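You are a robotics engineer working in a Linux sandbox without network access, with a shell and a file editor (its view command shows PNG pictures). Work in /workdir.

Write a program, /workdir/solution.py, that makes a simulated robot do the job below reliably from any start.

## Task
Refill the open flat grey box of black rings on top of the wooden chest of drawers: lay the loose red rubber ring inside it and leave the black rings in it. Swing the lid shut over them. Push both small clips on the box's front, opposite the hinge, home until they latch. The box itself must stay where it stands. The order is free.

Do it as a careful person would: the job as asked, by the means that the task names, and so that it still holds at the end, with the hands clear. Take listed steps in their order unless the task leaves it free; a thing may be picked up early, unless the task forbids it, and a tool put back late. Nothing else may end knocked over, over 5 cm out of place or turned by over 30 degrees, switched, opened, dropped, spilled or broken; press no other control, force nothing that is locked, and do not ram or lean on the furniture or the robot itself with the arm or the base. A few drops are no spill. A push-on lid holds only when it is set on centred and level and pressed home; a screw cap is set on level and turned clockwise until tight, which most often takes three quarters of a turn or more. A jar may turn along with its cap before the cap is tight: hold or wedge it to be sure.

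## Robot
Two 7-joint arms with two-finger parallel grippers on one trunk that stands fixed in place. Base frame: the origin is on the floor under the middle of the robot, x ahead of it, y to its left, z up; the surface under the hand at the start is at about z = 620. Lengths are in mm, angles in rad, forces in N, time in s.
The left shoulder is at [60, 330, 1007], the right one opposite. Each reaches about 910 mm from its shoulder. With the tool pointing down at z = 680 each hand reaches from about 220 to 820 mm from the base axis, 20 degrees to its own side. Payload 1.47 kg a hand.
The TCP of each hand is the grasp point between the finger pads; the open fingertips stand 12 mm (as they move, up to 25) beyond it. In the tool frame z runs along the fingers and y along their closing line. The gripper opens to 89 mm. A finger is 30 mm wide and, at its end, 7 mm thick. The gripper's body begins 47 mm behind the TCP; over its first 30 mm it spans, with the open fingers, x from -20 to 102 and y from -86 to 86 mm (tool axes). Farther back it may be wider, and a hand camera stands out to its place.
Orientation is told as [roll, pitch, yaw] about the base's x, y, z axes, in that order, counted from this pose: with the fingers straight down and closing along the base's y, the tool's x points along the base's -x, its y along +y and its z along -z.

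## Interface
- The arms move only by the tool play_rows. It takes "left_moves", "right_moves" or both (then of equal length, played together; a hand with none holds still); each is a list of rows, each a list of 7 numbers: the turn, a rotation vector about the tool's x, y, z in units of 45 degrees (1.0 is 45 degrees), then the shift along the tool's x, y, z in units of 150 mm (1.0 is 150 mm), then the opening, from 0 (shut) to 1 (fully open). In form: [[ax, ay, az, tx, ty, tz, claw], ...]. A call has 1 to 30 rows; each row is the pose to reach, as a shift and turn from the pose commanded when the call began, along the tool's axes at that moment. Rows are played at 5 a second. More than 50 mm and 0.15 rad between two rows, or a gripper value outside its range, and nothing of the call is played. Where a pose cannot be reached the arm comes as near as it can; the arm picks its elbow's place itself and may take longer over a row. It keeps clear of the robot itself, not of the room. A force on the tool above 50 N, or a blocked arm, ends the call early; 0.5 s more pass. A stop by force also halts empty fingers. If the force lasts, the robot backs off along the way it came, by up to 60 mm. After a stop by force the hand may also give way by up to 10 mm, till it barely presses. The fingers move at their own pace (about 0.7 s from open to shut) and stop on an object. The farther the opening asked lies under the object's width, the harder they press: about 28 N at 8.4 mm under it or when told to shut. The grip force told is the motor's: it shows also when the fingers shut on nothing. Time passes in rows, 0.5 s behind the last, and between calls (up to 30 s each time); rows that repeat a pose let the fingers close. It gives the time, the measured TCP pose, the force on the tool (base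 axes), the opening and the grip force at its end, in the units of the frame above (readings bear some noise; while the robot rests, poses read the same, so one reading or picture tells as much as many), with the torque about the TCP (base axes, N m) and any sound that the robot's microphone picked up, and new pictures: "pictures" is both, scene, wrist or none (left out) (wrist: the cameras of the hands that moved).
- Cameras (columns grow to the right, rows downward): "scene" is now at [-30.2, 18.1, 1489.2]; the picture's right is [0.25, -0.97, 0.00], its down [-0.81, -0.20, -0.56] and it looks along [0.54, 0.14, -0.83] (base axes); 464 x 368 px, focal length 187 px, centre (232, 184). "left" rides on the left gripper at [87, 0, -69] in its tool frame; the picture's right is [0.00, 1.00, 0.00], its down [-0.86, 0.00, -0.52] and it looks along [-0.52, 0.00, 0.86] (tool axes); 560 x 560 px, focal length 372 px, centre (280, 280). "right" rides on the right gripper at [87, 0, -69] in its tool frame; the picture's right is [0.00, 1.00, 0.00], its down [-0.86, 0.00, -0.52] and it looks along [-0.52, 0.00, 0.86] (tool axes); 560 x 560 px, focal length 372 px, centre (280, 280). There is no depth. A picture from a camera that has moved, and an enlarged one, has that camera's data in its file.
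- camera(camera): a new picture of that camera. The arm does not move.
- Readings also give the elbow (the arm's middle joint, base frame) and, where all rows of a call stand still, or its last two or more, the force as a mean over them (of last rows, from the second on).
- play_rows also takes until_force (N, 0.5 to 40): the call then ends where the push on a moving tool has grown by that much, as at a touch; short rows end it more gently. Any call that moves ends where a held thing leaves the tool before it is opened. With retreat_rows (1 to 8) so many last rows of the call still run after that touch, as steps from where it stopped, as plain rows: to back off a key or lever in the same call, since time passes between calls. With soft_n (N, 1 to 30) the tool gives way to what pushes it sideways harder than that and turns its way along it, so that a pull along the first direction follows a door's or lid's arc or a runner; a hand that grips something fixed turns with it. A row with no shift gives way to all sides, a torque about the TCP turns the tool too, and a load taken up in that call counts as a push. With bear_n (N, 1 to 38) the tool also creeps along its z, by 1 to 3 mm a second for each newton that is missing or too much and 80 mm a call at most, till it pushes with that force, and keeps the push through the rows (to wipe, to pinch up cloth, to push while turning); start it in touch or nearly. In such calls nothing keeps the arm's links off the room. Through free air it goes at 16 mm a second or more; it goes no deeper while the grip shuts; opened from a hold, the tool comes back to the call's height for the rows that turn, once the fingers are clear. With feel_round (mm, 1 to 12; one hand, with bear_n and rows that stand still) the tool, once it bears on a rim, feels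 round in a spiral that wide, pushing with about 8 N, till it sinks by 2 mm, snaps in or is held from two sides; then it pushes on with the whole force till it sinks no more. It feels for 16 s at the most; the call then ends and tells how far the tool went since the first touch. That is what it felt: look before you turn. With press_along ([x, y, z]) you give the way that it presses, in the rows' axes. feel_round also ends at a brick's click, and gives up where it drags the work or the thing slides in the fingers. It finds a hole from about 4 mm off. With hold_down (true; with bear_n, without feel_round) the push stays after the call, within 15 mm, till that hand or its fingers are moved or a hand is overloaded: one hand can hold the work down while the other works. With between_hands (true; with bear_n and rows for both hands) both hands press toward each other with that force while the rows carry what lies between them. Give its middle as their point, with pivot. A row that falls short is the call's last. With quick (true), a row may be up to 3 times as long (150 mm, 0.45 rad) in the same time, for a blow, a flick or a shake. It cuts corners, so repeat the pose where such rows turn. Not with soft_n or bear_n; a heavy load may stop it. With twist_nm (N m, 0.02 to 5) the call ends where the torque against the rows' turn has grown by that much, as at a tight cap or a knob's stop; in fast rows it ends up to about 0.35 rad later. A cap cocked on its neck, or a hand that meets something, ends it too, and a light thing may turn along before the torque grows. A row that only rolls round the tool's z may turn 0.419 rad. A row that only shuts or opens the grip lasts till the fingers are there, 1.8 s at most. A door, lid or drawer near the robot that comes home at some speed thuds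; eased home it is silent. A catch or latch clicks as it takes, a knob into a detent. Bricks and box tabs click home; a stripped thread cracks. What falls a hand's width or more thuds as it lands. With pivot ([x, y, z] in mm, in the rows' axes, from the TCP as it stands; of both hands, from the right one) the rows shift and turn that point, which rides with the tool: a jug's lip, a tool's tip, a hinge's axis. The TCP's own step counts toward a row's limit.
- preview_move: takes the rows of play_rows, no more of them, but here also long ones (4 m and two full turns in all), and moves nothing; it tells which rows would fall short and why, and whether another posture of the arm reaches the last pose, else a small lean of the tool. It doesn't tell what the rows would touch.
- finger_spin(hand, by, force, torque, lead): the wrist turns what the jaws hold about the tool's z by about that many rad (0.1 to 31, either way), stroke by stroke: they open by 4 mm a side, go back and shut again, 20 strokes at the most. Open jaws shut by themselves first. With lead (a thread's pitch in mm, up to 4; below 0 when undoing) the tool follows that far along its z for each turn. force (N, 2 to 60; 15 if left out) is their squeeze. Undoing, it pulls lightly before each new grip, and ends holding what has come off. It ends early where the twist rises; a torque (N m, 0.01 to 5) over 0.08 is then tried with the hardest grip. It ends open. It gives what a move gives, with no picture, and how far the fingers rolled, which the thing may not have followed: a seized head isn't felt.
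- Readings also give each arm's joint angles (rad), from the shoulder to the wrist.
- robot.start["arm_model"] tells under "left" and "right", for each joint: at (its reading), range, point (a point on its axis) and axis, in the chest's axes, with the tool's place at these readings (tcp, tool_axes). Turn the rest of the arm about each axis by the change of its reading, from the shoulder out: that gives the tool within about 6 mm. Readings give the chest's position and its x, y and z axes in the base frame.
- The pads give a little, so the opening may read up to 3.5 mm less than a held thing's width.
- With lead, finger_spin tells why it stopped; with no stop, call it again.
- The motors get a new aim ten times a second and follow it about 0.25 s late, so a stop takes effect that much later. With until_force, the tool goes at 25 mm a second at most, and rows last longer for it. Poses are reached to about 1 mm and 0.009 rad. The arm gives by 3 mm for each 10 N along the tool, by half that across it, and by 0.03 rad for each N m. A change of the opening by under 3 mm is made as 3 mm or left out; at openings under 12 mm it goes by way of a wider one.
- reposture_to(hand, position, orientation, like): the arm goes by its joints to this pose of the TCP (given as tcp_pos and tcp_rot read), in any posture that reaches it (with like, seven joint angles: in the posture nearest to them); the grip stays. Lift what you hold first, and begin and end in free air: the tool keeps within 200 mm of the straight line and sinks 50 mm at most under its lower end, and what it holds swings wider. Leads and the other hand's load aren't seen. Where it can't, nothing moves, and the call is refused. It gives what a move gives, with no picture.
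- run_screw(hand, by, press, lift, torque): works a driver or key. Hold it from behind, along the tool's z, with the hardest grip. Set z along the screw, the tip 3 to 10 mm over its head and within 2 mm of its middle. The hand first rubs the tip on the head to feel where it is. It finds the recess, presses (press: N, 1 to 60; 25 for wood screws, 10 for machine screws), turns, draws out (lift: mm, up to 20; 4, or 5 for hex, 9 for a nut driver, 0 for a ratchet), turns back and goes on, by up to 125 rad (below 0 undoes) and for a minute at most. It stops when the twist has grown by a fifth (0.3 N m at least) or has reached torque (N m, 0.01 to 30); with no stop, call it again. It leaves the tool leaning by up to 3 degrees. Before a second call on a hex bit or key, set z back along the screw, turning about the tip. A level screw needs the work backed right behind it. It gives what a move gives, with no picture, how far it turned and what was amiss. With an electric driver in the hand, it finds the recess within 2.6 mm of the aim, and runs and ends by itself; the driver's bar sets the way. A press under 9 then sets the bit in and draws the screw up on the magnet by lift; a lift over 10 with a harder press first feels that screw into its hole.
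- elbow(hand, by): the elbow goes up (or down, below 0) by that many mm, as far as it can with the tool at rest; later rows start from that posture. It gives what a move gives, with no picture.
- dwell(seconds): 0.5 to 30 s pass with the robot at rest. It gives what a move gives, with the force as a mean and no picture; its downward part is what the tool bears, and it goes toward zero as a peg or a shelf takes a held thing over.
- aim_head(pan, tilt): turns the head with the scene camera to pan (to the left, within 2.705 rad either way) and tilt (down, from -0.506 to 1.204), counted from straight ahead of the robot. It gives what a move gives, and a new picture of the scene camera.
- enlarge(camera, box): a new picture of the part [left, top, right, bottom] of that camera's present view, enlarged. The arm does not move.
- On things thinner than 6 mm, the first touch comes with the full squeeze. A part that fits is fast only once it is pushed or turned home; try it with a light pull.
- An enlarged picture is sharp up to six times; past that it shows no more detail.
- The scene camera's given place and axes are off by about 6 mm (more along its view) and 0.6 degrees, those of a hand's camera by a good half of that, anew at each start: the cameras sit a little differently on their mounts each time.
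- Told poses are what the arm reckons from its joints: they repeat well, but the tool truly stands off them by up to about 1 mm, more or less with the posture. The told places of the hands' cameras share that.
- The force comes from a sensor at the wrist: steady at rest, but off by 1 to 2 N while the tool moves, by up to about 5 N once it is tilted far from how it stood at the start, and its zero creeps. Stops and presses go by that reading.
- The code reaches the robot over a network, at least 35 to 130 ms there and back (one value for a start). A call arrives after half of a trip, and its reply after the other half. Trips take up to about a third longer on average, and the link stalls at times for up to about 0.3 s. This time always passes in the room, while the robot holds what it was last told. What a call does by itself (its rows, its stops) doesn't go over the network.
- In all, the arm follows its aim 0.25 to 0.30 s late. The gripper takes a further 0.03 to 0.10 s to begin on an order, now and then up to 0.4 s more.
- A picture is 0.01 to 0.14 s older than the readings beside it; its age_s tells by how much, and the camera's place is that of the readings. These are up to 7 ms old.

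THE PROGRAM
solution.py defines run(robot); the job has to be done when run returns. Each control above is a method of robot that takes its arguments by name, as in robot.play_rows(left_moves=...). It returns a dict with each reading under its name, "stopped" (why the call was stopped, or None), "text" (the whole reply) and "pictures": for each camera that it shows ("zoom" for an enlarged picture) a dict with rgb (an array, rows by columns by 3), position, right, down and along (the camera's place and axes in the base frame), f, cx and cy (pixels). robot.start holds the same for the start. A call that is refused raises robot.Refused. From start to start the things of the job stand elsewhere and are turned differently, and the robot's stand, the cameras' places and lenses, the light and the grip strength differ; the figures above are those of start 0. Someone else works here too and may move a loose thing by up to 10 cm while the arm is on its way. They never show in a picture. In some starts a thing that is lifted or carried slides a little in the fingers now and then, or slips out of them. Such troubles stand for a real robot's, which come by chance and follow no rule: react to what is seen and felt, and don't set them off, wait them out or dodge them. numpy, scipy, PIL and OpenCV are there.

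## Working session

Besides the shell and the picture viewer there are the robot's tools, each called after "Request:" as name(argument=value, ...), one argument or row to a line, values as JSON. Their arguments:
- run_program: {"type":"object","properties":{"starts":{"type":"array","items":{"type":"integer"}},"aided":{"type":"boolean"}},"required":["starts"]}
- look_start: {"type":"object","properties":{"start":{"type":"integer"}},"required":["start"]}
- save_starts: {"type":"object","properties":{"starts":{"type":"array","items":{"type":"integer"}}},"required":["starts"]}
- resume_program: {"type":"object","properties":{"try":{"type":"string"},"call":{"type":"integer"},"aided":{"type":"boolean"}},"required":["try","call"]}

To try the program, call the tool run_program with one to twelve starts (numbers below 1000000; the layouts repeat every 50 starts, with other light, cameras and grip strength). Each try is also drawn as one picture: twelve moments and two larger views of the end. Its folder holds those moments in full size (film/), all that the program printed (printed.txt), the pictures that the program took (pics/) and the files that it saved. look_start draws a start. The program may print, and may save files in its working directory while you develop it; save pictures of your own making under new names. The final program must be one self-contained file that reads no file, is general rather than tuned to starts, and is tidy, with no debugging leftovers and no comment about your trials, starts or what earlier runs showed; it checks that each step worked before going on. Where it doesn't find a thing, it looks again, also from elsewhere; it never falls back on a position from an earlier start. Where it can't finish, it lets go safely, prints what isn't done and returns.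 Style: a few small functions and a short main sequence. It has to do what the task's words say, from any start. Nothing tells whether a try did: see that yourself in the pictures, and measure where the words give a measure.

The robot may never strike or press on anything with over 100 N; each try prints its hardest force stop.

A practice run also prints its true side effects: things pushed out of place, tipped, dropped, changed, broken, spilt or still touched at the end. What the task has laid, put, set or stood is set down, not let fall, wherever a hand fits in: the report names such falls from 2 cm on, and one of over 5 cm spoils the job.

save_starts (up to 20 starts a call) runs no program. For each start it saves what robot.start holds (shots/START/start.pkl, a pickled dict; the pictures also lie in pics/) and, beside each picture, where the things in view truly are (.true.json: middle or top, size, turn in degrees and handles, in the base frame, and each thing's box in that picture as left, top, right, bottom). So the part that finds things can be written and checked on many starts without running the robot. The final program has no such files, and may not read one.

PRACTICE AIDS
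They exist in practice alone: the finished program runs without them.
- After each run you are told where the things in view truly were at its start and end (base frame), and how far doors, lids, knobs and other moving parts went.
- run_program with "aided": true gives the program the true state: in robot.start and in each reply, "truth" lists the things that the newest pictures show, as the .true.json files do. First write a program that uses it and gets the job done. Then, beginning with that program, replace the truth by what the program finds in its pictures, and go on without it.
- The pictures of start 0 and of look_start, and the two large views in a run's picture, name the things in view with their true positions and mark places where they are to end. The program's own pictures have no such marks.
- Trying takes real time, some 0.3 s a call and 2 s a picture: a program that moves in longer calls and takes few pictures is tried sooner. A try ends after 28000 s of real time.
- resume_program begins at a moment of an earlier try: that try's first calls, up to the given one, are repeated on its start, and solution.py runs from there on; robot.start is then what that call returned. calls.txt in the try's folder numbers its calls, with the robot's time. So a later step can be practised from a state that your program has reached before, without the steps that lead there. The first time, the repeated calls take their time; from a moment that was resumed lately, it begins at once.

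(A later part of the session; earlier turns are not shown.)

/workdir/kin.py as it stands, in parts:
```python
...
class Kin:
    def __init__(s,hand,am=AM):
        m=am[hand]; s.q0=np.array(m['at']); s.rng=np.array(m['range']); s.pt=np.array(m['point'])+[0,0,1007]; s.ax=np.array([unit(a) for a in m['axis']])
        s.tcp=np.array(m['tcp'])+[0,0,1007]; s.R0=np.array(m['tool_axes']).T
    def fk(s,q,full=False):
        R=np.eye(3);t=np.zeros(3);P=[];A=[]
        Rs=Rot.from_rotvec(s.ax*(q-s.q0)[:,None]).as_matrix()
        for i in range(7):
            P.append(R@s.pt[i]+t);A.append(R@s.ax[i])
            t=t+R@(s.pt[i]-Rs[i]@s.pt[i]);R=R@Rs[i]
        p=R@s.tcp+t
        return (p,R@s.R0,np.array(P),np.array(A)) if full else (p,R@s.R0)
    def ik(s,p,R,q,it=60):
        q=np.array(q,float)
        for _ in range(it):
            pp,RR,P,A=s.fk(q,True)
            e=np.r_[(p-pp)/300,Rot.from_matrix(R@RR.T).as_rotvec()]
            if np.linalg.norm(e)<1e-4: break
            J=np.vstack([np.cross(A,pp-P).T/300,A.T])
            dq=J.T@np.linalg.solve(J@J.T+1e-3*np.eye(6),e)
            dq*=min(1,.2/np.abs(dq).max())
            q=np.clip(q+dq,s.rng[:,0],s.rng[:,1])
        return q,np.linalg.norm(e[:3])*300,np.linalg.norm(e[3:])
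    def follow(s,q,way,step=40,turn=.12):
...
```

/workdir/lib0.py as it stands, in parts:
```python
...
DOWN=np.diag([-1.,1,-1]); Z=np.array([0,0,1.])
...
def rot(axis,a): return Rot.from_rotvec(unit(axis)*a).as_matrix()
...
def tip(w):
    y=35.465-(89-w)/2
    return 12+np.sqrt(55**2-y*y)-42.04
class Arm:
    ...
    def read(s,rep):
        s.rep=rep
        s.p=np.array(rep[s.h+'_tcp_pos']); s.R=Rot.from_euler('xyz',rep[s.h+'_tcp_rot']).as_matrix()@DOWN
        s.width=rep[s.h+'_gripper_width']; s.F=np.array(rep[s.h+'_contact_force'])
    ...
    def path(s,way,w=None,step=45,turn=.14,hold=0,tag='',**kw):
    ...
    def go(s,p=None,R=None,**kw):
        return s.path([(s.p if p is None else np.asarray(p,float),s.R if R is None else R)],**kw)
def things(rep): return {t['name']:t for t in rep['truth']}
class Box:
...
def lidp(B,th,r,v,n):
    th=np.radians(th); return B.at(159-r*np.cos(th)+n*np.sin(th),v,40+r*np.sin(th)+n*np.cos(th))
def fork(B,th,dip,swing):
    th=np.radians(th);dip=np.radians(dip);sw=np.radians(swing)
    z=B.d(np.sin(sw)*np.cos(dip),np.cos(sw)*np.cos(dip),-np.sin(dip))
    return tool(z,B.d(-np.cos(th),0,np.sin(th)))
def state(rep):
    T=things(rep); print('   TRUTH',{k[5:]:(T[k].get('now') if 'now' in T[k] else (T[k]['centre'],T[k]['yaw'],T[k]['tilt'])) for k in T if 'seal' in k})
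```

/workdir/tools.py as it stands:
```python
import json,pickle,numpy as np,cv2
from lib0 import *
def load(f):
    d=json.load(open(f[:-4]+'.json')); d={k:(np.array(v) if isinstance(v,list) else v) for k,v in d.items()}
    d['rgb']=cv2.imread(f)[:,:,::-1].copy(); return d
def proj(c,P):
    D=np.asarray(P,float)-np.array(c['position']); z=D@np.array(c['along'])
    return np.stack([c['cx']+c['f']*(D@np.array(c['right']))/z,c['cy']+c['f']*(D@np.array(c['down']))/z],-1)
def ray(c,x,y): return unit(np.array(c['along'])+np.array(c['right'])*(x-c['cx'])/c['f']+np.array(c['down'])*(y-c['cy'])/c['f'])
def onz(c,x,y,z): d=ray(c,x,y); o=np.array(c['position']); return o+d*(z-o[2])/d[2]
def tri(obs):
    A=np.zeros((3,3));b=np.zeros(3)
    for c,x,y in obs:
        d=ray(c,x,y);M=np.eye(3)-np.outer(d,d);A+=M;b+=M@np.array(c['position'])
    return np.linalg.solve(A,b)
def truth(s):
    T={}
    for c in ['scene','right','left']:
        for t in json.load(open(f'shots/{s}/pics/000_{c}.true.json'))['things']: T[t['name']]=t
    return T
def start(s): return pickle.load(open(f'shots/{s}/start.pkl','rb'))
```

View /workdir/v/a.png

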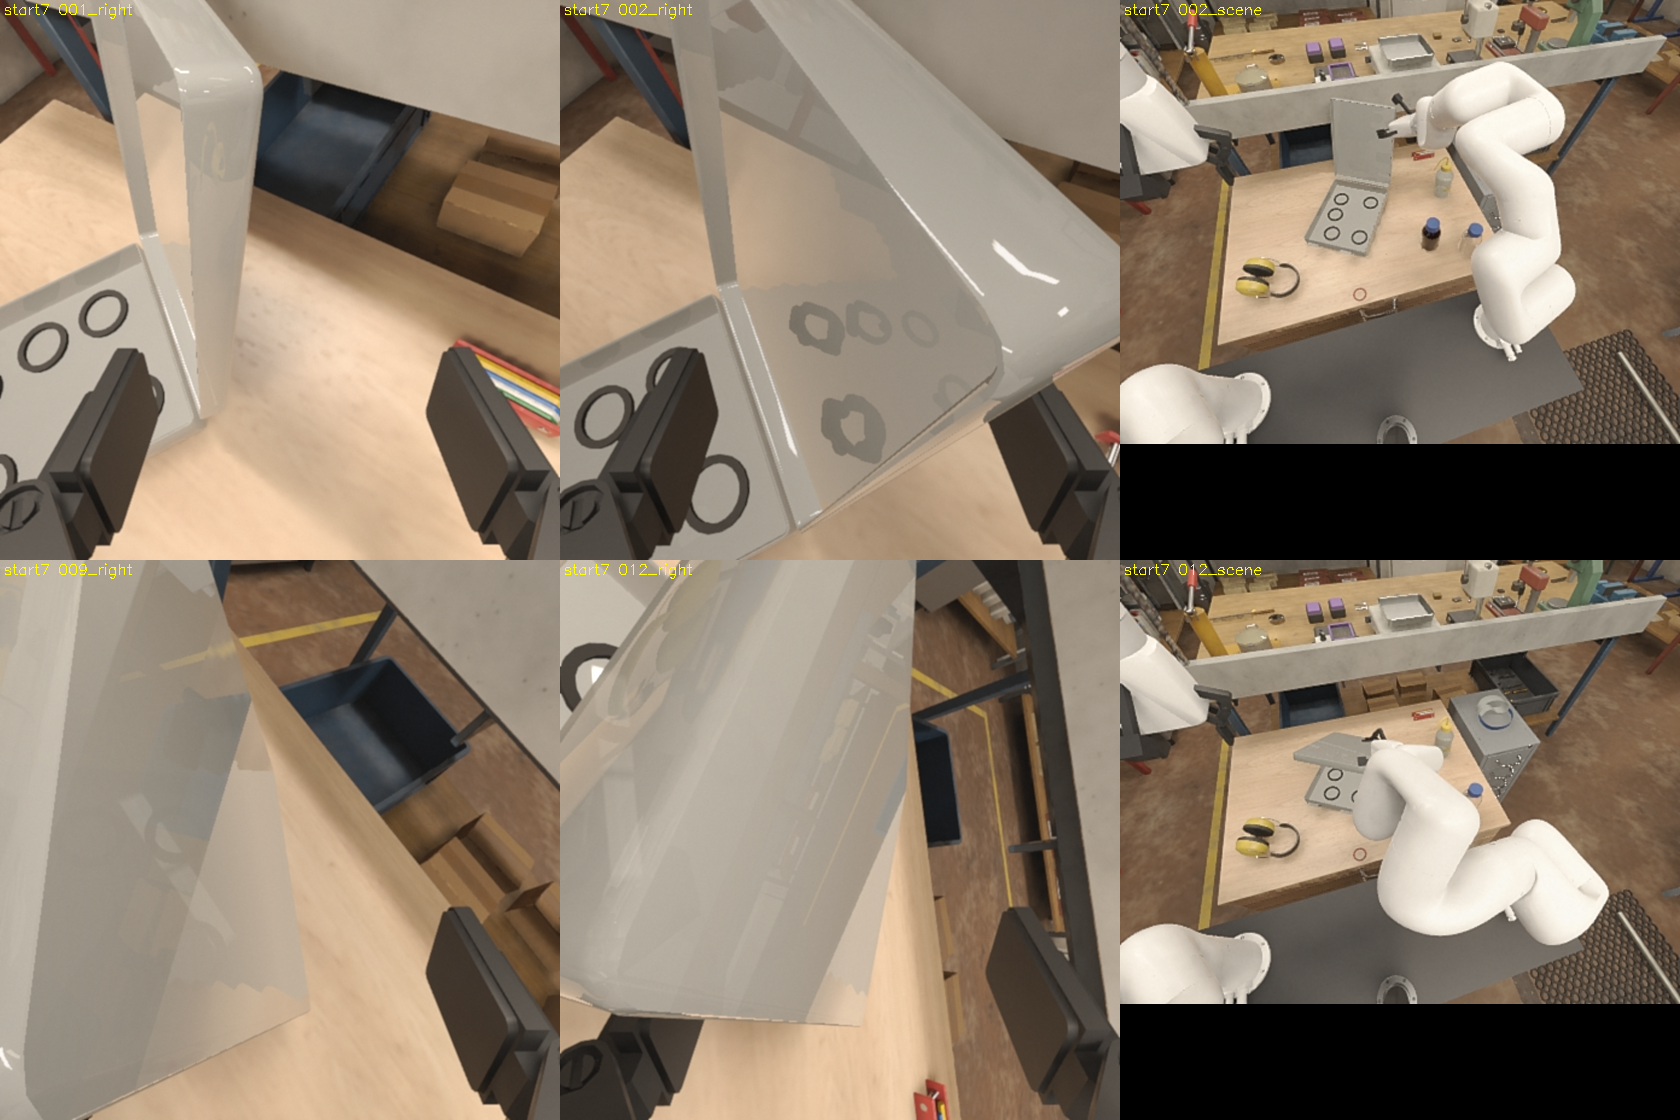

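```bash
cd /workdir; cat > t.py <<'E'
from kin import *
import itertools
K=Kin('right')
def mk(x,y,yaw): return Box({'seal box':{'centre':[x,y,640.],'yaw':yaw-90}})
boxes=[mk(697,-70,-31),mk(697,12,-31),mk(556,-50,-30),mk(682,183,-24),mk(647,-97,-31),mk(647,82,-31),mk(666,-25,-35),mk(560,100,-30),mk(700,100,-40),mk(650,-100,-15)]
for (r0,d0,s0),(r1,d1,s1) in [((270,25,25),(280,40,25)),((250,20,25),(280,40,25)),((270,30,30),(280,45,30)),((270,15,25),(280,35,20))]:
  print(r0,d0,s0,r1,d1,s1)
  for B in boxes:
    way=[]
    for t in (110,90,70,50,30,15,8):
        k=(110-t)/102
        way.append((lidp(B,t,r0+k*(r1-r0),-108,7),fork(B,np.clip(t,0,100) if t>10 else 0,d0+k*(d1-d0),s0+k*(s1-s0))))
    p0=way[0][0]-80*B.v
    q,e,a=K.ik(p0,way[0][1],[0,.6,0,1.6,-1.3,-.7,1.2],200)
    o=K.follow(q,way)
    Q=np.array([q for q,w in o])
    wr=[K.fk(q,True)[2][5] for q in Q]
    print(B.c[:2],int(e),[int(w) for q,w in o],np.round(Q[0],1),np.round(Q[-1],1),'q6',np.round(Q[:,5].max(),1),'wrist',[np.round([(w-B.c)@B.u,(w-B.c)@B.v,w[2]-620]).astype(int).tolist() for w in (wr[0],wr[-3],wr[-1])])
E
python3 t.py
```

```text
270 25 25 280 40 25
[697. -70.] 8 [34, 1988, 2059, 1695, 1679, 1513, 1321] [-0.1  1.4 -0.4  0.4 -1.6 -0.8  1.8] [-3.1  1.9 -2.  -0.1 -2.5 -1.7  3.1] q6 -0.8 wrist [[201, -338, 396], [-899, -953, 432], [-867, -930, 165]]
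[697.  12.] 0 [21, 0, 0, 0, 0, 0, 0] [-0.   1.3 -0.3  0.6 -1.6 -0.7  1.8] [ 1.2  1.1 -0.8  2.2 -0.3 -1.  -1. ] q6 -0.7 wrist [[213, -341, 394], [-133, -339, 286], [-158, -332, 207]]
[556. -50.] 0 [0, 0, 0, 0, 0, 0, 0] [-0.2  0.7 -0.1  1.7 -1.2 -0.9  0.9] [ 0.9  0.9 -0.2  2.7 -0.  -1.3 -1.6] q6 -0.8 wrist [[199, -354, 344], [-175, -331, 272], [-202, -330, 188]]
[682. 183.] 19 [69, 33, 0, 0, 0, 0, 0] [ 0.2  1.3 -0.2  0.5 -1.6 -0.5  1.8] [ 1.5  1.4 -1.   1.9 -0.5 -0.8 -0.5] q6 -0.5 wrist [[182, -367, 386], [-106, -333, 309], [-133, -319, 234]]
[647. -97.] 0 [0, 0, 0, 0, 0, 0, 0] [-0.2  1.1 -0.2  0.9 -1.6 -0.9  1.5] [ 0.7  0.9 -0.4  2.5 -0.3 -1.2 -1.6] q6 -0.8 wrist [[227, -349, 379], [-167, -334, 273], [-199, -331, 188]]
[647.  82.] 0 [0, 0, 0, 0, 0, 0, 0] [-0.   1.   0.   1.3 -1.3 -0.6  1.2] [ 1.5  1.1 -0.8  2.2 -0.2 -0.9 -1. ] q6 -0.6 wrist [[214, -354, 358], [-135, -339, 284], [-156, -332, 209]]
[666. -25.] 0 [0, 0, 0, 0, 0, 0, 0] [-0.1  1.  -0.1  1.2 -1.4 -0.7  1.2] [ 1.2  1.  -0.6  2.4 -0.2 -1.  -1.2] q6 -0.7 wrist [[217, -353, 363], [-150, -338, 277], [-173, -334, 198]]
[560. 100.] 0 [0, 0, 0, 0, 0, 0, 0] [ 0.1  0.7 -0.1  1.8 -0.9 -0.7  0.7] [ 1.5  1.  -0.5  2.4  0.2 -0.9 -1.3] q6 -0.7 wrist [[185, -352, 336], [-159, -336, 275], [-177, -334, 196]]
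[700. 100.] 0 [0, 0, 0, 0, 0, 0, 0] [ 0.1  0.9 -0.   1.4 -0.9 -0.5  0.8] [ 1.6  1.3 -1.   2.  -0.4 -0.6 -0.5] q6 -0.5 wrist [[195, -353, 341], [-110, -335, 304], [-133, -318, 235]]
[ 650. -100.] 81 [100, 54, 1804, 1706, 1526, 1397, 1287] [-0.1  1.4 -0.3  0.4 -1.6 -1.   1.7] [-3.1  1.7 -2.  -0.1 -2.6 -1.7  3.1] q6 -1.0 wrist [[137, -325, 382], [-1084, -626, 472], [-1086, -626, 310]]
250 20 25 280 40 25
[697. -70.] 0 [18, 1998, 1940, 1878, 1631, 1445, 1499] [-0.2  1.4 -0.2  0.4 -1.6 -0.8  1.6] [-3.1  1.2 -1.5 -0.1 -2.  -1.7  3.1] q6 -0.8 wrist [[204, -351, 350], [-896, -952, 453], [-854, -925, 641]]
[697.  12.] 0 [2, 0, 0, 0, 0, 0, 0] [-0.1  1.4 -0.2  0.5 -1.6 -0.7  1.6] [ 1.1  1.1 -0.6  2.2 -0.3 -1.  -1.2] q6 -0.7 wrist [[219, -353, 350], [-142, -340, 273], [-169, -334, 200]]
[556. -50.] 0 [0, 0, 0, 0, 0, 0, 0] [-0.1  0.8 -0.1  1.8 -1.1 -1.   0.7] [ 0.9  0.9 -0.3  2.7 -0.  -1.3 -1.6] q6 -0.9 wrist [[179, -355, 296], [-171, -333, 265], [-200, -330, 188]]
[682. 183.] 0 [22, 0, 0, 0, 0, 0, 0] [-0.2  1.6  1.3  0.9 -1.2  0.1 -0. ] [ 0.3  0.9  0.5  1.7 -2.7  0.4  0.5] q6 0.4 wrist [[128, -334, 287], [-91, -295, 360], [-134, -271, 285]]
[647. -97.] 0 [0, 0, 0, 0, 0, 0, 0] [-0.2  1.1 -0.1  1.1 -1.4 -0.9  1.2] [ 0.7  0.9 -0.4  2.5 -0.3 -1.2 -1.5] q6 -0.9 wrist [[205, -358, 319], [-161, -336, 267], [-195, -331, 189]]
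[647.  82.] 0 [0, 0, 0, 0, 0, 0, 0] [ 0.   1.  -0.   1.4 -1.  -0.7  0.8] [ 1.4  1.1 -0.7  2.3 -0.1 -0.9 -1.1] q6 -0.7 wrist [[185, -356, 299], [-139, -341, 274], [-162, -333, 204]]
[666. -25.] 0 [0, 0, 0, 0, 0, 0, 0] [-0.1  1.  -0.1  1.4 -1.1 -0.8  0.9] [ 1.1  1.  -0.6  2.4 -0.1 -1.  -1.2] q6 -0.8 wrist [[191, -357, 304], [-148, -339, 270], [-174, -334, 197]]
[560. 100.] 0 [0, 0, 0, 0, 0, 0, 0] [ 0.1  0.8 -0.1  1.9 -0.7 -0.8  0.5] [ 1.4  0.9 -0.4  2.4  0.2 -0.9 -1.4] q6 -0.8 wrist [[166, -351, 290], [-159, -337, 267], [-182, -334, 193]]
[700. 100.] 0 [0, 0, 0, 0, 0, 0, 0] [ 0.1  1.  -0.1  1.5 -0.6 -0.6  0.6] [ 1.5  1.2 -0.8  2.  -0.2 -0.6 -0.7] q6 -0.6 wrist [[173, -353, 293], [-122, -341, 284], [-143, -327, 220]]
[ 650. -100.] 73 [89, 45, 1931, 1663, 1542, 1344, 1376] [-0.2  1.5 -0.2  0.4 -1.6 -1.   1.6] [-3.1  1.3 -1.4 -0.1 -2.  -1.7  3.1] q6 -1.0 wrist [[136, -333, 344], [-1084, -627, 470], [-1058, -619, 588]]
270 30 30 280 45 30
[697. -70.] 0 [28, 0, 0, 0, 0, 0, 0] [-0.   1.3 -0.5  0.6 -1.5 -0.8  1.9] [ 1.1  1.1 -0.8  2.3 -0.5 -1.  -1. ] q6 -0.7 wrist [[192, -328, 415], [-143, -325, 308], [-169, -318, 228]]
[697.  12.] 0 [20, 0, 0, 0, 0, 0, 0] [ 0.1  1.3 -0.6  0.6 -1.6 -0.7  2. ] [ 1.4  1.3 -1.   2.2 -0.5 -0.9 -0.7] q6 -0.6 wrist [[201, -323, 424], [-123, -321, 324], [-148, -308, 246]]
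[556. -50.] 0 [0, 0, 0, 0, 0, 0, 0] [-0.1  0.7 -0.1  1.8 -1.2 -0.7  1. ] [ 1.   0.8 -0.3  2.7  0.1 -1.1 -1.7] q6 -0.6 wrist [[185, -343, 369], [-187, -315, 293], [-211, -315, 209]]
[682. 183.] 18 [73, 40, 1834, 2091, 1824, 1541, 1558] [ 0.4  1.4 -0.6  0.4 -1.7 -0.6  2.2] [-3.1  1.5 -1.2 -0.1 -1.6 -1.7  3.1] q6 -0.6 wrist [[154, -327, 419], [-846, -1038, 135], [-891, -1063, 417]]
[647. -97.] 0 [0, 0, 0, 0, 0, 0, 0] [-0.2  1.  -0.2  1.  -1.7 -0.8  1.6] [ 0.8  0.9 -0.5  2.5 -0.3 -1.1 -1.5] q6 -0.6 wrist [[214, -335, 406], [-175, -320, 295], [-203, -317, 211]]
[647.  82.] 0 [0, 0, 0, 0, 0, 0, 0] [-0.   0.9  0.   1.3 -1.5 -0.4  1.4] [ 1.6  1.2 -1.   2.2 -0.5 -0.7 -0.6] q6 -0.4 wrist [[208, -340, 394], [-125, -322, 322], [-146, -307, 248]]
[666. -25.] 0 [0, 0, 0, 0, 0, 0, 0] [-0.1  0.9 -0.1  1.3 -1.5 -0.6  1.4] [ 1.3  1.1 -0.8  2.4 -0.3 -0.9 -1. ] q6 -0.5 wrist [[208, -340, 394], [-148, -325, 306], [-166, -317, 229]]
[560. 100.] 0 [0, 0, 0, 0, 0, 0, 0] [ 0.2  0.6 -0.1  1.9 -0.8 -0.5  0.7] [ 1.7  1.  -0.7  2.4 -0.  -0.7 -1. ] q6 -0.5 wrist [[169, -341, 359], [-156, -325, 302], [-169, -318, 227]]
[700. 100.] 0 [0, 0, 0, 0, 0, 0, 0] [ 0.1  0.9 -0.   1.5 -0.8 -0.3  0.9] [ 1.6  1.3 -1.1  1.9 -0.8 -0.5 -0.1] q6 -0.3 wrist [[179, -343, 365], [-104, -305, 349], [-134, -281, 277]]
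[ 650. -100.] 68 [89, 44, 1872, 1705, 1570, 1359, 1348] [-0.1  1.4 -0.5  0.4 -1.6 -1.   1.8] [-3.1  1.2 -1.5 -0.1 -2.1 -1.7  3.1] q6 -1.0 wrist [[135, -314, 404], [-1066, -621, 562], [-1049, -616, 614]]
270 15 25 280 35 20
[697. -70.] 0 [20, 0, 0, 0, 0, 0, 0] [-0.2  1.4  0.   0.6 -1.6 -0.8  1.4] [ 0.6  1.  -0.3  2.3 -0.4 -1.2 -1.6] q6 -0.8 wrist [[202, -357, 334], [-156, -346, 247], [-185, -344, 167]]
[697.  12.] 0 [1, 0, 0, 0, 0, 0, 0] [-0.1  1.4  0.   0.5 -1.6 -0.7  1.5] [ 0.9  1.  -0.4  2.2 -0.3 -1.1 -1.4] q6 -0.7 wrist [[221, -360, 338], [-147, -348, 248], [-171, -346, 171]]
[556. -50.] 0 [0, 0, 0, 0, 0, 0, 0] [-0.2  0.8 -0.1  1.8 -1.  -1.   0.7] [ 0.8  1.  -0.2  2.6 -0.1 -1.5 -1.6] q6 -1.0 wrist [[184, -355, 291], [-165, -343, 246], [-190, -343, 166]]
[682. 183.] 0 [21, 0, 0, 0, 0, 0, 0] [-0.2  1.7  1.4  0.9 -1.2  0.1 -0.2] [ 0.1  1.   0.7  1.8 -2.9  0.5  0.5] q6 0.5 wrist [[127, -331, 286], [-85, -313, 342], [-123, -290, 269]]
[647. -97.] 0 [0, 0, 0, 0, 0, 0, 0] [-0.3  1.2 -0.1  1.1 -1.3 -0.9  1.1] [ 0.6  1.  -0.4  2.5 -0.4 -1.4 -1.6] q6 -0.9 wrist [[208, -361, 313], [-157, -346, 246], [-186, -343, 167]]
[647.  82.] 0 [0, 0, 0, 0, 0, 0, 0] [ 0.   1.  -0.   1.4 -0.9 -0.7  0.7] [ 1.2  1.1 -0.6  2.2 -0.1 -1.  -1.2] q6 -0.7 wrist [[188, -356, 294], [-140, -350, 251], [-159, -346, 176]]
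[666. -25.] 0 [0, 0, 0, 0, 0, 0, 0] [-0.1  1.  -0.1  1.4 -1.  -0.8  0.8] [ 1.   1.  -0.5  2.4 -0.1 -1.2 -1.3] q6 -0.8 wrist [[194, -358, 298], [-146, -349, 249], [-168, -346, 172]]
[560. 100.] 0 [0, 0, 0, 0, 0, 0, 0] [ 0.1  0.8 -0.   1.9 -0.7 -0.9  0.5] [ 1.3  1.  -0.3  2.4  0.2 -1.1 -1.4] q6 -0.9 wrist [[171, -351, 286], [-155, -347, 247], [-173, -346, 170]]
[700. 100.] 0 [0, 0, 0, 0, 0, 0, 0] [ 0.1  1.  -0.1  1.5 -0.5 -0.7  0.6] [ 1.4  1.2 -0.7  2.  -0.  -0.7 -0.9] q6 -0.7 wrist [[177, -353, 288], [-127, -351, 256], [-142, -344, 187]]
[ 650. -100.] 76 [93, 47, 1311, 1704, 1505, 1367, 1269] [-0.2  1.5 -0.1  0.4 -1.6 -1.   1.5] [-3.1  1.8 -1.4 -0.1 -2.  -1.7  3.1] q6 -1.0 wrist [[136, -337, 341], [-1084, -625, 293], [-1075, -625, 249]]
```

```bash
cd /workdir; python3 - <<'E'
s=open('kin.py').read()
s=s.replace("""            dq=J.T@np.linalg.solve(J@J.T+1e-3*np.eye(6),e)
            dq*=min(1,.2/np.abs(dq).max())
""","""            for _ in range(3):
                dq=J.T@np.linalg.solve(J@J.T+(2e-3+.05*e@e)*np.eye(6),e)
                lock=((q<=s.rng[:,0]+1e-6)&(dq<0))|((q>=s.rng[:,1]-1e-6)&(dq>0))
                if not lock.any(): break
                J[:,lock]=0
            dq*=min(1,.1/np.abs(dq).max())
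""").replace("s.rng=np.array(m['range']);","s.rng=np.array(m['range']); s.rng[3,0]=.5;")
open('kin.py','w').write(s)
E
cat > t.py <<'E'
from kin import *
import itertools
K=Kin('right')
def mk(x,y,yaw): return Box({'seal box':{'centre':[x,y,640.],'yaw':yaw-90}})
boxes=[mk(697,-70,-31),mk(697,12,-31),mk(556,-50,-30),mk(682,183,-24),mk(647,-97,-31),mk(647,82,-31),mk(666,-25,-35),mk(560,100,-30),mk(700,100,-40),mk(650,-100,-15)]
F=np.diag([-1.,-1,1])
for (r0,d0,s0),(r1,d1,s1) in [((260,25,25),(280,45,20)),((260,25,25),(280,45,10)),((260,30,30),(280,50,20))]:
  print(r0,d0,s0,r1,d1,s1)
  for B in boxes:
    way=[]
    for t in (110,90,70,50,30,15,8):
        k=(110-t)/102
        way.append((lidp(B,t,r0+k*(r1-r0),-100,7),fork(B,np.clip(t,0,100) if t>10 else 0,d0+k*(d1-d0),s0+k*(s1-s0))@F))
    p0=way[0][0]-80*B.v
    q,e,a=K.ik(p0,way[0][1],[0,.6,0,1.6,1.8,.7,1.2],200)
    o=K.follow(q,way)
    Q=np.array([q for q,w in o])
    wr=[K.fk(q,True)[2][5] for q in Q]
    print(B.c[:2],int(e),[int(w) for q,w in o],np.round(Q[0],1),np.round(Q[-1],1),'q6',np.round(Q[:,5].min(),1),'wrist',[np.round([(w-B.c)@B.u,(w-B.c)@B.v,w[2]-620]).astype(int).tolist() for w in (wr[0],wr[-1])],np.round(K.fk(Q[-1],True)[2][3]))
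E
python3 t.py
```

```text
260 25 25 280 45 20
[697. -70.] 0 [0, 0, 0, 0, 0, 0, 0] [ 0.   0.9 -0.1  1.3  1.7  0.6  1.4] [ 0.7  0.6 -0.3  2.2  2.6  0.5 -1.4] q6 0.3 wrist [[101, -262, 412], [-193, -207, 308]] [ 230. -202. 1215.]
[697.  12.] 0 [0, 0, 0, 0, 0, 0, 0] [ 0.1  0.9 -0.   1.2  1.7  0.5  1.3] [ 1.   0.7 -0.4  2.   2.7  0.4 -1.2] q6 0.2 wrist [[102, -262, 413], [-206, -208, 303]] [ 199. -140. 1189.]
[556. -50.] 0 [0, 0, 0, 0, 0, 0, 0] [-0.   0.5 -0.   1.9  2.   0.6  1. ] [ 0.5  0.4  0.1  2.5  3.1  0.6 -1.8] q6 0.3 wrist [[121, -259, 435], [-157, -214, 314]] [ 201. -246. 1255.]
[682. 183.] 0 [0, 0, 0, 0, 0, 0, 0] [ 0.4  1.2 -0.1  0.8  1.5  0.4  1.8] [ 1.3  1.  -0.5  1.6  2.4  0.3 -0.7] q6 0.1 wrist [[91, -271, 385], [-233, -218, 284]] [ 158.  -76. 1128.]
[647. -97.] 0 [0, 0, 0, 0, 0, 0, 0] [-0.   0.7 -0.1  1.5  1.8  0.6  1.2] [ 0.6  0.5 -0.2  2.4  2.7  0.5 -1.5] q6 0.4 wrist [[108, -260, 422], [-179, -208, 312]] [ 222. -235. 1238.]
[647.  82.] 0 [0, 0, 0, 0, 0, 0, 0] [0.2 0.8 0.  1.4 2.  0.3 1.1] [ 1.4  0.8 -0.6  2.   2.8  0.3 -1. ] q6 0.2 wrist [[113, -260, 427], [-215, -210, 298]] [ 138.  -96. 1173.]
[666. -25.] 0 [0, 0, 0, 0, 0, 0, 0] [ 0.1  0.7 -0.   1.5  1.9  0.5  1.1] [ 1.   0.7 -0.4  2.1  2.9  0.4 -1.3] q6 0.2 wrist [[112, -260, 426], [-194, -207, 308]] [ 191. -155. 1209.]
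[560. 100.] 0 [0, 0, 0, 0, 0, 0, 0] [0.2 0.5 0.1 1.8 2.3 0.4 0.8] [ 1.6  0.8 -0.7  2.1  3.   0.3 -1.1] q6 0.2 wrist [[131, -260, 442], [-210, -209, 301]] [  77.  -93. 1187.]
[700. 100.] 0 [0, 0, 0, 0, 0, 0, 0] [0.2 0.8 0.  1.3 2.2 0.2 1. ] [ 1.5  1.1 -0.7  1.7  2.5  0.2 -0.4] q6 0.1 wrist [[118, -259, 433], [-246, -232, 267]] [ 119.  -54. 1102.]
[ 650. -100.] 0 [0, 0, 0, 0, 0, 0, 0] [-0.   1.  -0.1  1.   1.5  0.9  1.5] [ 0.3  0.5 -0.   2.3  2.1  0.6 -1.4] q6 0.6 wrist [[97, -264, 405], [-186, -207, 310]] [ 245. -284. 1235.]
260 25 25 280 45 10
[697. -70.] 0 [0, 0, 0, 0, 0, 0, 0] [ 0.   0.9 -0.1  1.3  1.7  0.6  1.4] [ 0.5  0.6 -0.1  2.2  2.3  0.5 -1.2] q6 0.4 wrist [[101, -262, 412], [-173, -219, 308]] [ 246. -230. 1217.]
[697.  12.] 0 [0, 0, 0, 0, 0, 0, 0] [ 0.1  0.9 -0.   1.2  1.7  0.5  1.3] [ 0.8  0.7 -0.2  2.   2.5  0.4 -1.1] q6 0.3 wrist [[102, -262, 413], [-180, -220, 305]] [ 228. -176. 1198.]
[556. -50.] 0 [0, 0, 0, 0, 0, 0, 0] [-0.   0.5 -0.   1.9  2.   0.6  1. ] [ 0.5  0.4  0.1  2.5  2.8  0.6 -1.6] q6 0.4 wrist [[121, -259, 435], [-142, -218, 314]] [ 207. -253. 1254.]
[682. 183.] 0 [0, 0, 0, 0, 0, 0, 0] [ 0.4  1.2 -0.1  0.8  1.5  0.4  1.8] [ 1.1  0.9 -0.3  1.7  2.3  0.3 -0.8] q6 0.1 wrist [[91, -271, 385], [-200, -229, 294]] [ 202. -109. 1147.]
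[647. -97.] 0 [0, 0, 0, 0, 0, 0, 0] [-0.   0.7 -0.1  1.5  1.8  0.6  1.2] [ 0.4  0.5 -0.1  2.3  2.4  0.6 -1.4] q6 0.5 wrist [[108, -260, 422], [-161, -217, 312]] [ 232. -254. 1237.]
[647.  82.] 0 [0, 0, 0, 0, 0, 0, 0] [0.2 0.8 0.  1.4 2.  0.3 1.1] [ 1.1  0.7 -0.4  2.   2.6  0.4 -1.1] q6 0.2 wrist [[113, -260, 427], [-184, -221, 304]] [ 180. -129. 1191.]
[666. -25.] 0 [0, 0, 0, 0, 0, 0, 0] [ 0.1  0.7 -0.   1.5  1.9  0.5  1.1] [ 0.8  0.6 -0.2  2.2  2.6  0.5 -1.3] q6 0.3 wrist [[112, -260, 426], [-170, -218, 309]] [ 216. -187. 1216.]
[560. 100.] 0 [0, 0, 0, 0, 0, 0, 0] [0.2 0.5 0.1 1.8 2.3 0.4 0.8] [ 1.2  0.6 -0.3  2.2  3.   0.4 -1.4] q6 0.2 wrist [[131, -260, 442], [-162, -217, 311]] [ 155. -141. 1216.]
[700. 100.] 0 [0, 0, 0, 0, 0, 0, 0] [0.2 0.8 0.  1.3 2.2 0.2 1. ] [ 1.3  1.  -0.6  1.7  2.5  0.3 -0.6] q6 0.1 wrist [[118, -259, 433], [-211, -238, 283]] [ 151.  -75. 1131.]
[ 650. -100.] 0 [0, 0, 0, 0, 0, 0, 0] [-0.   1.  -0.1  1.   1.5  0.9  1.5] [ 0.2  0.5 -0.   2.3  1.8  0.6 -1.3] q6 0.6 wrist [[97, -264, 405], [-170, -218, 309]] [ 253. -297. 1231.]
260 30 30 280 50 20
[697. -70.] 0 [0, 0, 0, 0, 0, 0, 0] [ 0.1  0.9 -0.1  1.3  1.6  0.5  1.5] [ 0.8  0.6 -0.3  2.1  2.5  0.4 -1.2] q6 0.2 wrist [[88, -241, 420], [-197, -190, 314]] [ 226. -194. 1213.]
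[697.  12.] 0 [0, 0, 0, 0, 0, 0, 0] [ 0.2  0.9 -0.1  1.2  1.6  0.3  1.6] [ 1.1  0.8 -0.4  2.   2.5  0.3 -1. ] q6 0.1 wrist [[86, -242, 417], [-214, -194, 306]] [ 196. -135. 1186.]
[556. -50.] 0 [0, 0, 0, 0, 0, 0, 0] [ 0.1  0.4 -0.   1.9  2.   0.5  1. ] [ 0.6  0.4  0.   2.5  3.   0.4 -1.8] q6 0.2 wrist [[109, -235, 448], [-155, -193, 324]] [ 194. -235. 1255.]
[682. 183.] 0 [0, 0, 0, 0, 0, 0, 0] [ 0.5  1.2 -0.2  0.8  1.3  0.3  2.1] [ 1.1  1.  -0.3  1.6  2.2  0.1 -0.6] q6 -0.1 wrist [[79, -260, 383], [-233, -207, 290]] [ 185.  -92. 1135.]
[647. -97.] 0 [0, 0, 0, 0, 0, 0, 0] [ 0.   0.7 -0.1  1.5  1.7  0.5  1.3] [ 0.7  0.5 -0.2  2.3  2.6  0.4 -1.4] q6 0.3 wrist [[95, -237, 432], [-182, -189, 320]] [ 216. -223. 1237.]
[647.  82.] 0 [0, 0, 0, 0, 0, 0, 0] [0.3 0.8 0.  1.4 1.9 0.2 1.3] [ 1.4  0.9 -0.6  1.9  2.5  0.3 -0.7] q6 0.0 wrist [[96, -237, 433], [-227, -202, 296]] [ 129.  -87. 1165.]
[666. -25.] 0 [0, 0, 0, 0, 0, 0, 0] [ 0.1  0.7 -0.   1.5  1.9  0.3  1.3] [ 1.1  0.7 -0.5  2.1  2.7  0.3 -1.1] q6 0.1 wrist [[97, -236, 434], [-206, -192, 310]] [ 177. -138. 1202.]
[560. 100.] 0 [0, 0, 0, 0, 0, 0, 0] [0.3 0.6 0.1 1.7 2.3 0.2 0.9] [ 1.6  0.8 -0.6  2.1  2.8  0.2 -0.9] q6 0.0 wrist [[120, -235, 456], [-217, -195, 304]] [  79.  -92. 1185.]
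[700. 100.] 0 [0, 0, 0, 0, 0, 0, 0] [ 0.2  0.9  0.1  1.2  2.  -0.   1.2] [ 1.4  1.1 -0.7  1.7  2.2  0.1 -0.1] q6 -0.1 wrist [[99, -236, 437], [-245, -232, 267]] [ 130.  -60. 1110.]
[ 650. -100.] 0 [0, 0, 0, 0, 0, 0, 0] [ 0.   1.  -0.1  1.1  1.4  0.8  1.6] [ 0.3  0.5 -0.   2.3  2.   0.5 -1.4] q6 0.5 wrist [[86, -242, 417], [-187, -189, 318]] [ 241. -277. 1237.]
```

```bash
cd /workdir; cat > e1.py <<'E'
F=np.diag([-1.,-1,1])
def euler(R): return Rot.from_matrix(R@DOWN).as_euler('xyz').tolist()
def repost(A,p,R,like):
    rep=A.r.reposture_to(hand=A.h,position=[float(x) for x in p],orientation=euler(R),like=like); A.read(rep); print('REPOST',rep['time_s'],A.p,rep[A.h+'_joint angles'],rep['stopped'])
def ring_in(robot,T,B,L,R):
    L.go([300,430,1100],DOWN)
    ring=np.array(T['silicone seal']['centre']); D=rot(Z,-.5)@DOWN
    R.go([*ring[:2],900],D,w=64)
    R.go([*ring[:2],700],D,pictures='wrist')
    R.go([*ring[:2],650],D,pictures='wrist')
    R.go([*ring[:2],630],D,until_force=3,step=4,tag='touch')
    z=R.p[2]-tip(R.width); print('table',z)
    R.go([*ring[:2],z+tip(38)+1.2],D,hold=1,pictures='wrist')
    for w in (50,45,41,37):
        state(R.go(w=w,hold=2,pictures='wrist'))
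    state(R.go([*ring[:2],800],D,pictures='wrist'))
    s=B.at(0,-45,180)
    state(R.go(s,D,pictures='wrist'))
    R.go(B.at(0,-45,40),D)
    state(R.go(B.at(0,-45,15),D,until_force=3,step=4,tag='touch',pictures='wrist'))
    R.go(R.p+[0,0,1.5],D)
    state(R.go(w=56,hold=3,pictures='wrist'))
    state(R.go(B.at(-60,-45,280),D,w=56,pictures='wrist'))
def lidpose(B,t):
    k=np.clip((110-t)/95,0,1)
    return lidp(B,t,260+20*k,-100,7),fork(B,np.interp(t,[0,10,30,100],[0,0,30,100]),25+20*k,25-15*k)@F
def lid(robot,B,R):
    R.go([520,-300,1050],R.R,w=89)
    p,Q=lidpose(B,110)
    repost(R,[600,-350,1050],Q,[0.1,0.4,0,1.9,2.2,0.5,0.9])
    R.go(p-90*B.v+30*Z,Q,pictures='both')
    state(R.go(p,Q,step=20,pictures='both'))
    for ts in ((105,100,95,90,85,80),(75,70,65,60,55,50),(45,40,35,30,25,20),(17,15)):
        state(R.path([lidpose(B,t) for t in ts],step=15,turn=.06,pictures='both'))
    Q=R.R
    def at(v,z): return B.at(-121,v,z)-Q@np.array([0,44.5*np.sign(-Q[2,1]),12])
    for v,z in ((-100,55),(-105,48),(-110,48),(-115,48),(-119,47),(-123,44),(-128,40),(-140,40)):
        state(R.go(at(v,z),Q,step=3,pictures='scene',tag=str((v,z))))
    state(R.go(R.p-60*B.v+120*Z,Q,pictures='both'))
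def run(robot):
    T=things(robot.start); B=Box(T)
    L=Arm(robot,'left'); R=Arm(robot,'right')
    ring_in(robot,T,B,L,R)
    lid(robot,B,R)
E
sed -i "s/for k in T if 'seal' in k})/for k in T if k.startswith(('seal','sili'))})/" lib0.py
cat lib0.py e1.py > solution.py
```

```text
(no output)
```

Request:
run_program(
  starts=[7],
  aided=true,
)

```text
start 7: the program ran to its end; ended at 63 s after 34 calls; force stops 0; side effects: none; picture: runs/005_start7/film.png
truly, at the start (base frame, mm): silicone seal middle [286.0, 22.0, 623.0], turned -102.0 degrees; seal box middle [610.0, 0.0, 640.0], turned -120.0 degrees; seal box lid middle [812.0, -116.0, 803.0], turned to 110.0 degrees (shut 0.0, open 110.0); seal box left clip middle [490.0, 139.0, 664.0], turned to 30.0 degrees (shut 0.0, open 80.0); seal box right clip middle [430.0, 35.0, 664.0], turned to 30.0 degrees (shut 0.0, open 80.0); cap middle [410.0, -270.0, 749.0], turned 140.0 degrees
truly, at the end (base frame, mm): silicone seal middle [281.0, 21.0, 623.0], turned -107.0 degrees; seal box middle [620.0, 14.0, 640.0], turned -123.0 degrees; seal box lid middle [620.0, 14.0, 681.0], turned to -0.0 degrees (shut 0.0, open 110.0); seal box left clip middle [508.0, 159.0, 664.0], turned to 30.0 degrees (shut 0.0, open 80.0); seal box right clip middle [442.0, 59.0, 664.0], turned to 30.0 degrees (shut 0.0, open 80.0); reagent bottle middle [410.0, -270.0, 688.0], turned 140.0 degrees; shaft seal middle [514.0, 1.0, 626.0], turned -126.0 degrees; shaft seal middle [565.0, 97.0, 626.0], turned -120.0 degrees; shaft seal middle [662.0, -86.0, 626.0], turned -130.0 degrees; top sheet stock chest drawer middle [541.0, -30.0, 532.0], slid to 0.0 (shut 0.0, open 613.0); cap middle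 [350.0, -400.0, 749.0], turned 90.0 degrees; shaft seal middle [650.0, 67.0, 626.0], turned -121.0 degrees; sample bottle middle [350.0, -400.0, 688.0], turned 90.0 degrees; shaft seal middle [721.0, 27.0, 626.0], turned -128.0 degrees; second sheet stock chest drawer middle [541.0, -30.0, 431.0], slid to 0.0 (shut 0.0, open 613.0)
truly, parts that move: seal box lid turns from 0 (shut) to 110 (open) degrees: 110 at the start, -0 to 110 on the way, -0 at the end; seal box left clip turns from 0 (shut) to 80 (open) degrees: 30 at the start, 30 to 30 on the way, 30 at the end; seal box right clip turns from 0 (shut) to 80 (open) degrees: 30 at the start, 30 to 30 on the way, 30 at the end; top sheet stock chest drawer slides from 0 (shut) to 613 (open) mm: 0 at the start, 0 to 0 on the way, 0 at the end; second sheet stock chest drawer slides from 0 (shut) to 613 (open) mm: 0 at the start, 0 to 0 on the way, 0 at the end; third sheet stock chest drawer slides from 0 (shut) to 613 (open) mm: 0 at the start, 0 to 0 on the way, 0 at the end; counting scale pan slides from -3 (shut) to 14 (open) mm: 0 at the start, 0 to 0 on the way, 0 at the end; battery charger switch turns from 0 (shut) to 90 (open) degrees: 0 at the start, 0 to 0 on the way, 0 at the end
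box left clip': 30.0, 'box right clip': 30.0}
(-110, 48) right t 56.5 p [464.5 -15.9 707.9] err [0.6 0.2 0. ] 0.002 F [ 0.4 -0.1 -0.3] T [0.07, 0.02, 0.07] w 88.9 0.0 q [0.553, 0.553, 0.072, 2.227, 2.768, 0.426, -1.473] stop None []
   TRUTH {'one seal': ([281.0, 21.0, 623.0], -107.0, 0), 'box': ([620.0, 14.0, 640.0], -123.0, 0), 'box lid': -0.0, 'box left clip': 30.0, 'box right clip': 30.0}
(-115, 48) right t 57.4 p [460.6 -20.9 707.7] err [-0.8 -0.5 -0.2] 0.002 F [ 1.1  0.4 -0.4] T [0.01, 0.08, 0.08] w 88.9 0.1 q [0.552, 0.543, 0.068, 2.25, 2.768, 0.438, -1.475] stop None []
   TRUTH {'one seal': ([281.0, 21.0, 623.0], -107.0, 0), 'box': ([620.0, 14.0, 640.0], -123.0, 0), 'box lid': -0.0, 'box left clip': 30.0, 'box right clip': 30.0}
(-119, 47) right t 58.4 p [459.3 -24.2 707.3] err [-0.1 -0.3  0.4] 0.002 F [ 0.6  0.4 -0.4] T [0.03, 0.04, 0.05] w 88.9 0.1 q [0.548, 0.539, 0.066, 2.26, 2.763, 0.445, -1.475] stop None []
   TRUTH {'one seal': ([281.0, 21.0, 623.0], -107.0, 0), 'box': ([620.0, 14.0, 640.0], -123.0, 0), 'box lid': -0.0, 'box left clip': 30.0, 'box right clip': 30.0}
(-123, 44) right t 59.4 p [457.4 -27.  703.1] err [ 0.   0.3 -0.8] 0.002 F [ 0.8  0.1 -0.1] T [0.03, 0.09, 0.09] w 88.9 0.0 q [0.548, 0.545, 0.063, 2.269, 2.763, 0.461, -1.48] stop None []
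   TRUTH {'one seal': ([281.0, 21.0, 623.0], -107.0, 0), 'box': ([620.0, 14.0, 640.0], -123.0, 0), 'box lid': -0.0, 'box left clip': 30.0, 'box right clip': 30.0}
(-128, 40) right t 60.6 p [455.2 -31.8 700.3] err [ 0.3 -0.1  0.4] 0.002 F [ 0.6  0.2 -0.7] T [0.07, 0.01, 0.05] w 88.9 0.0 q [0.545, 0.545, 0.058, 2.283, 2.761, 0.476, -1.484] stop None []
   TRUTH {'one seal': ([281.0, 21.0, 623.0], -107.0, 0), 'box': ([620.0, 14.0, 640.0], -123.0, 0), 'box lid': -0.0, 'box left clip': 30.0, 'box right clip': 30.0}
(-140, 40) right t 62.2 p [449.1 -41.9 699.5] err [ 0.2  0.2 -0.4] 0.006 F [ 0.9  0.2 -0.8] T [0.06, 0.06, 0.09] w 88.9 0.1 q [0.538, 0.529, 0.051, 2.323, 2.751, 0.499, -1.492] stop None []
   TRUTH {'one seal': ([281.0, 21.0, 623.0], -107.0, 0), 'box': ([620.0, 14.0, 640.0], -123.0, 0), 'box lid': -0.0, 'box left clip': 30.0, 'box right clip': 30.0}
 right t 63.4 p [418.1 -94.8 819.2] err [-1.  -0.9 -0.3] 0.005 F [ 0.1  0.2 -0.3] T [0.05, 0.0, 0.02] w 88.9 0.1 q [0.449, 0.021, 0.127, 2.595, 2.414, 0.307, -1.121] stop None []
   TRUTH {'one seal': ([281.0, 21.0, 623.0], -107.0, 0), 'box': ([620.0, 14.0, 640.0], -123.0, 0), 'box lid': -0.0, 'box left clip': 30.0, 'box right clip': 30.0}
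```

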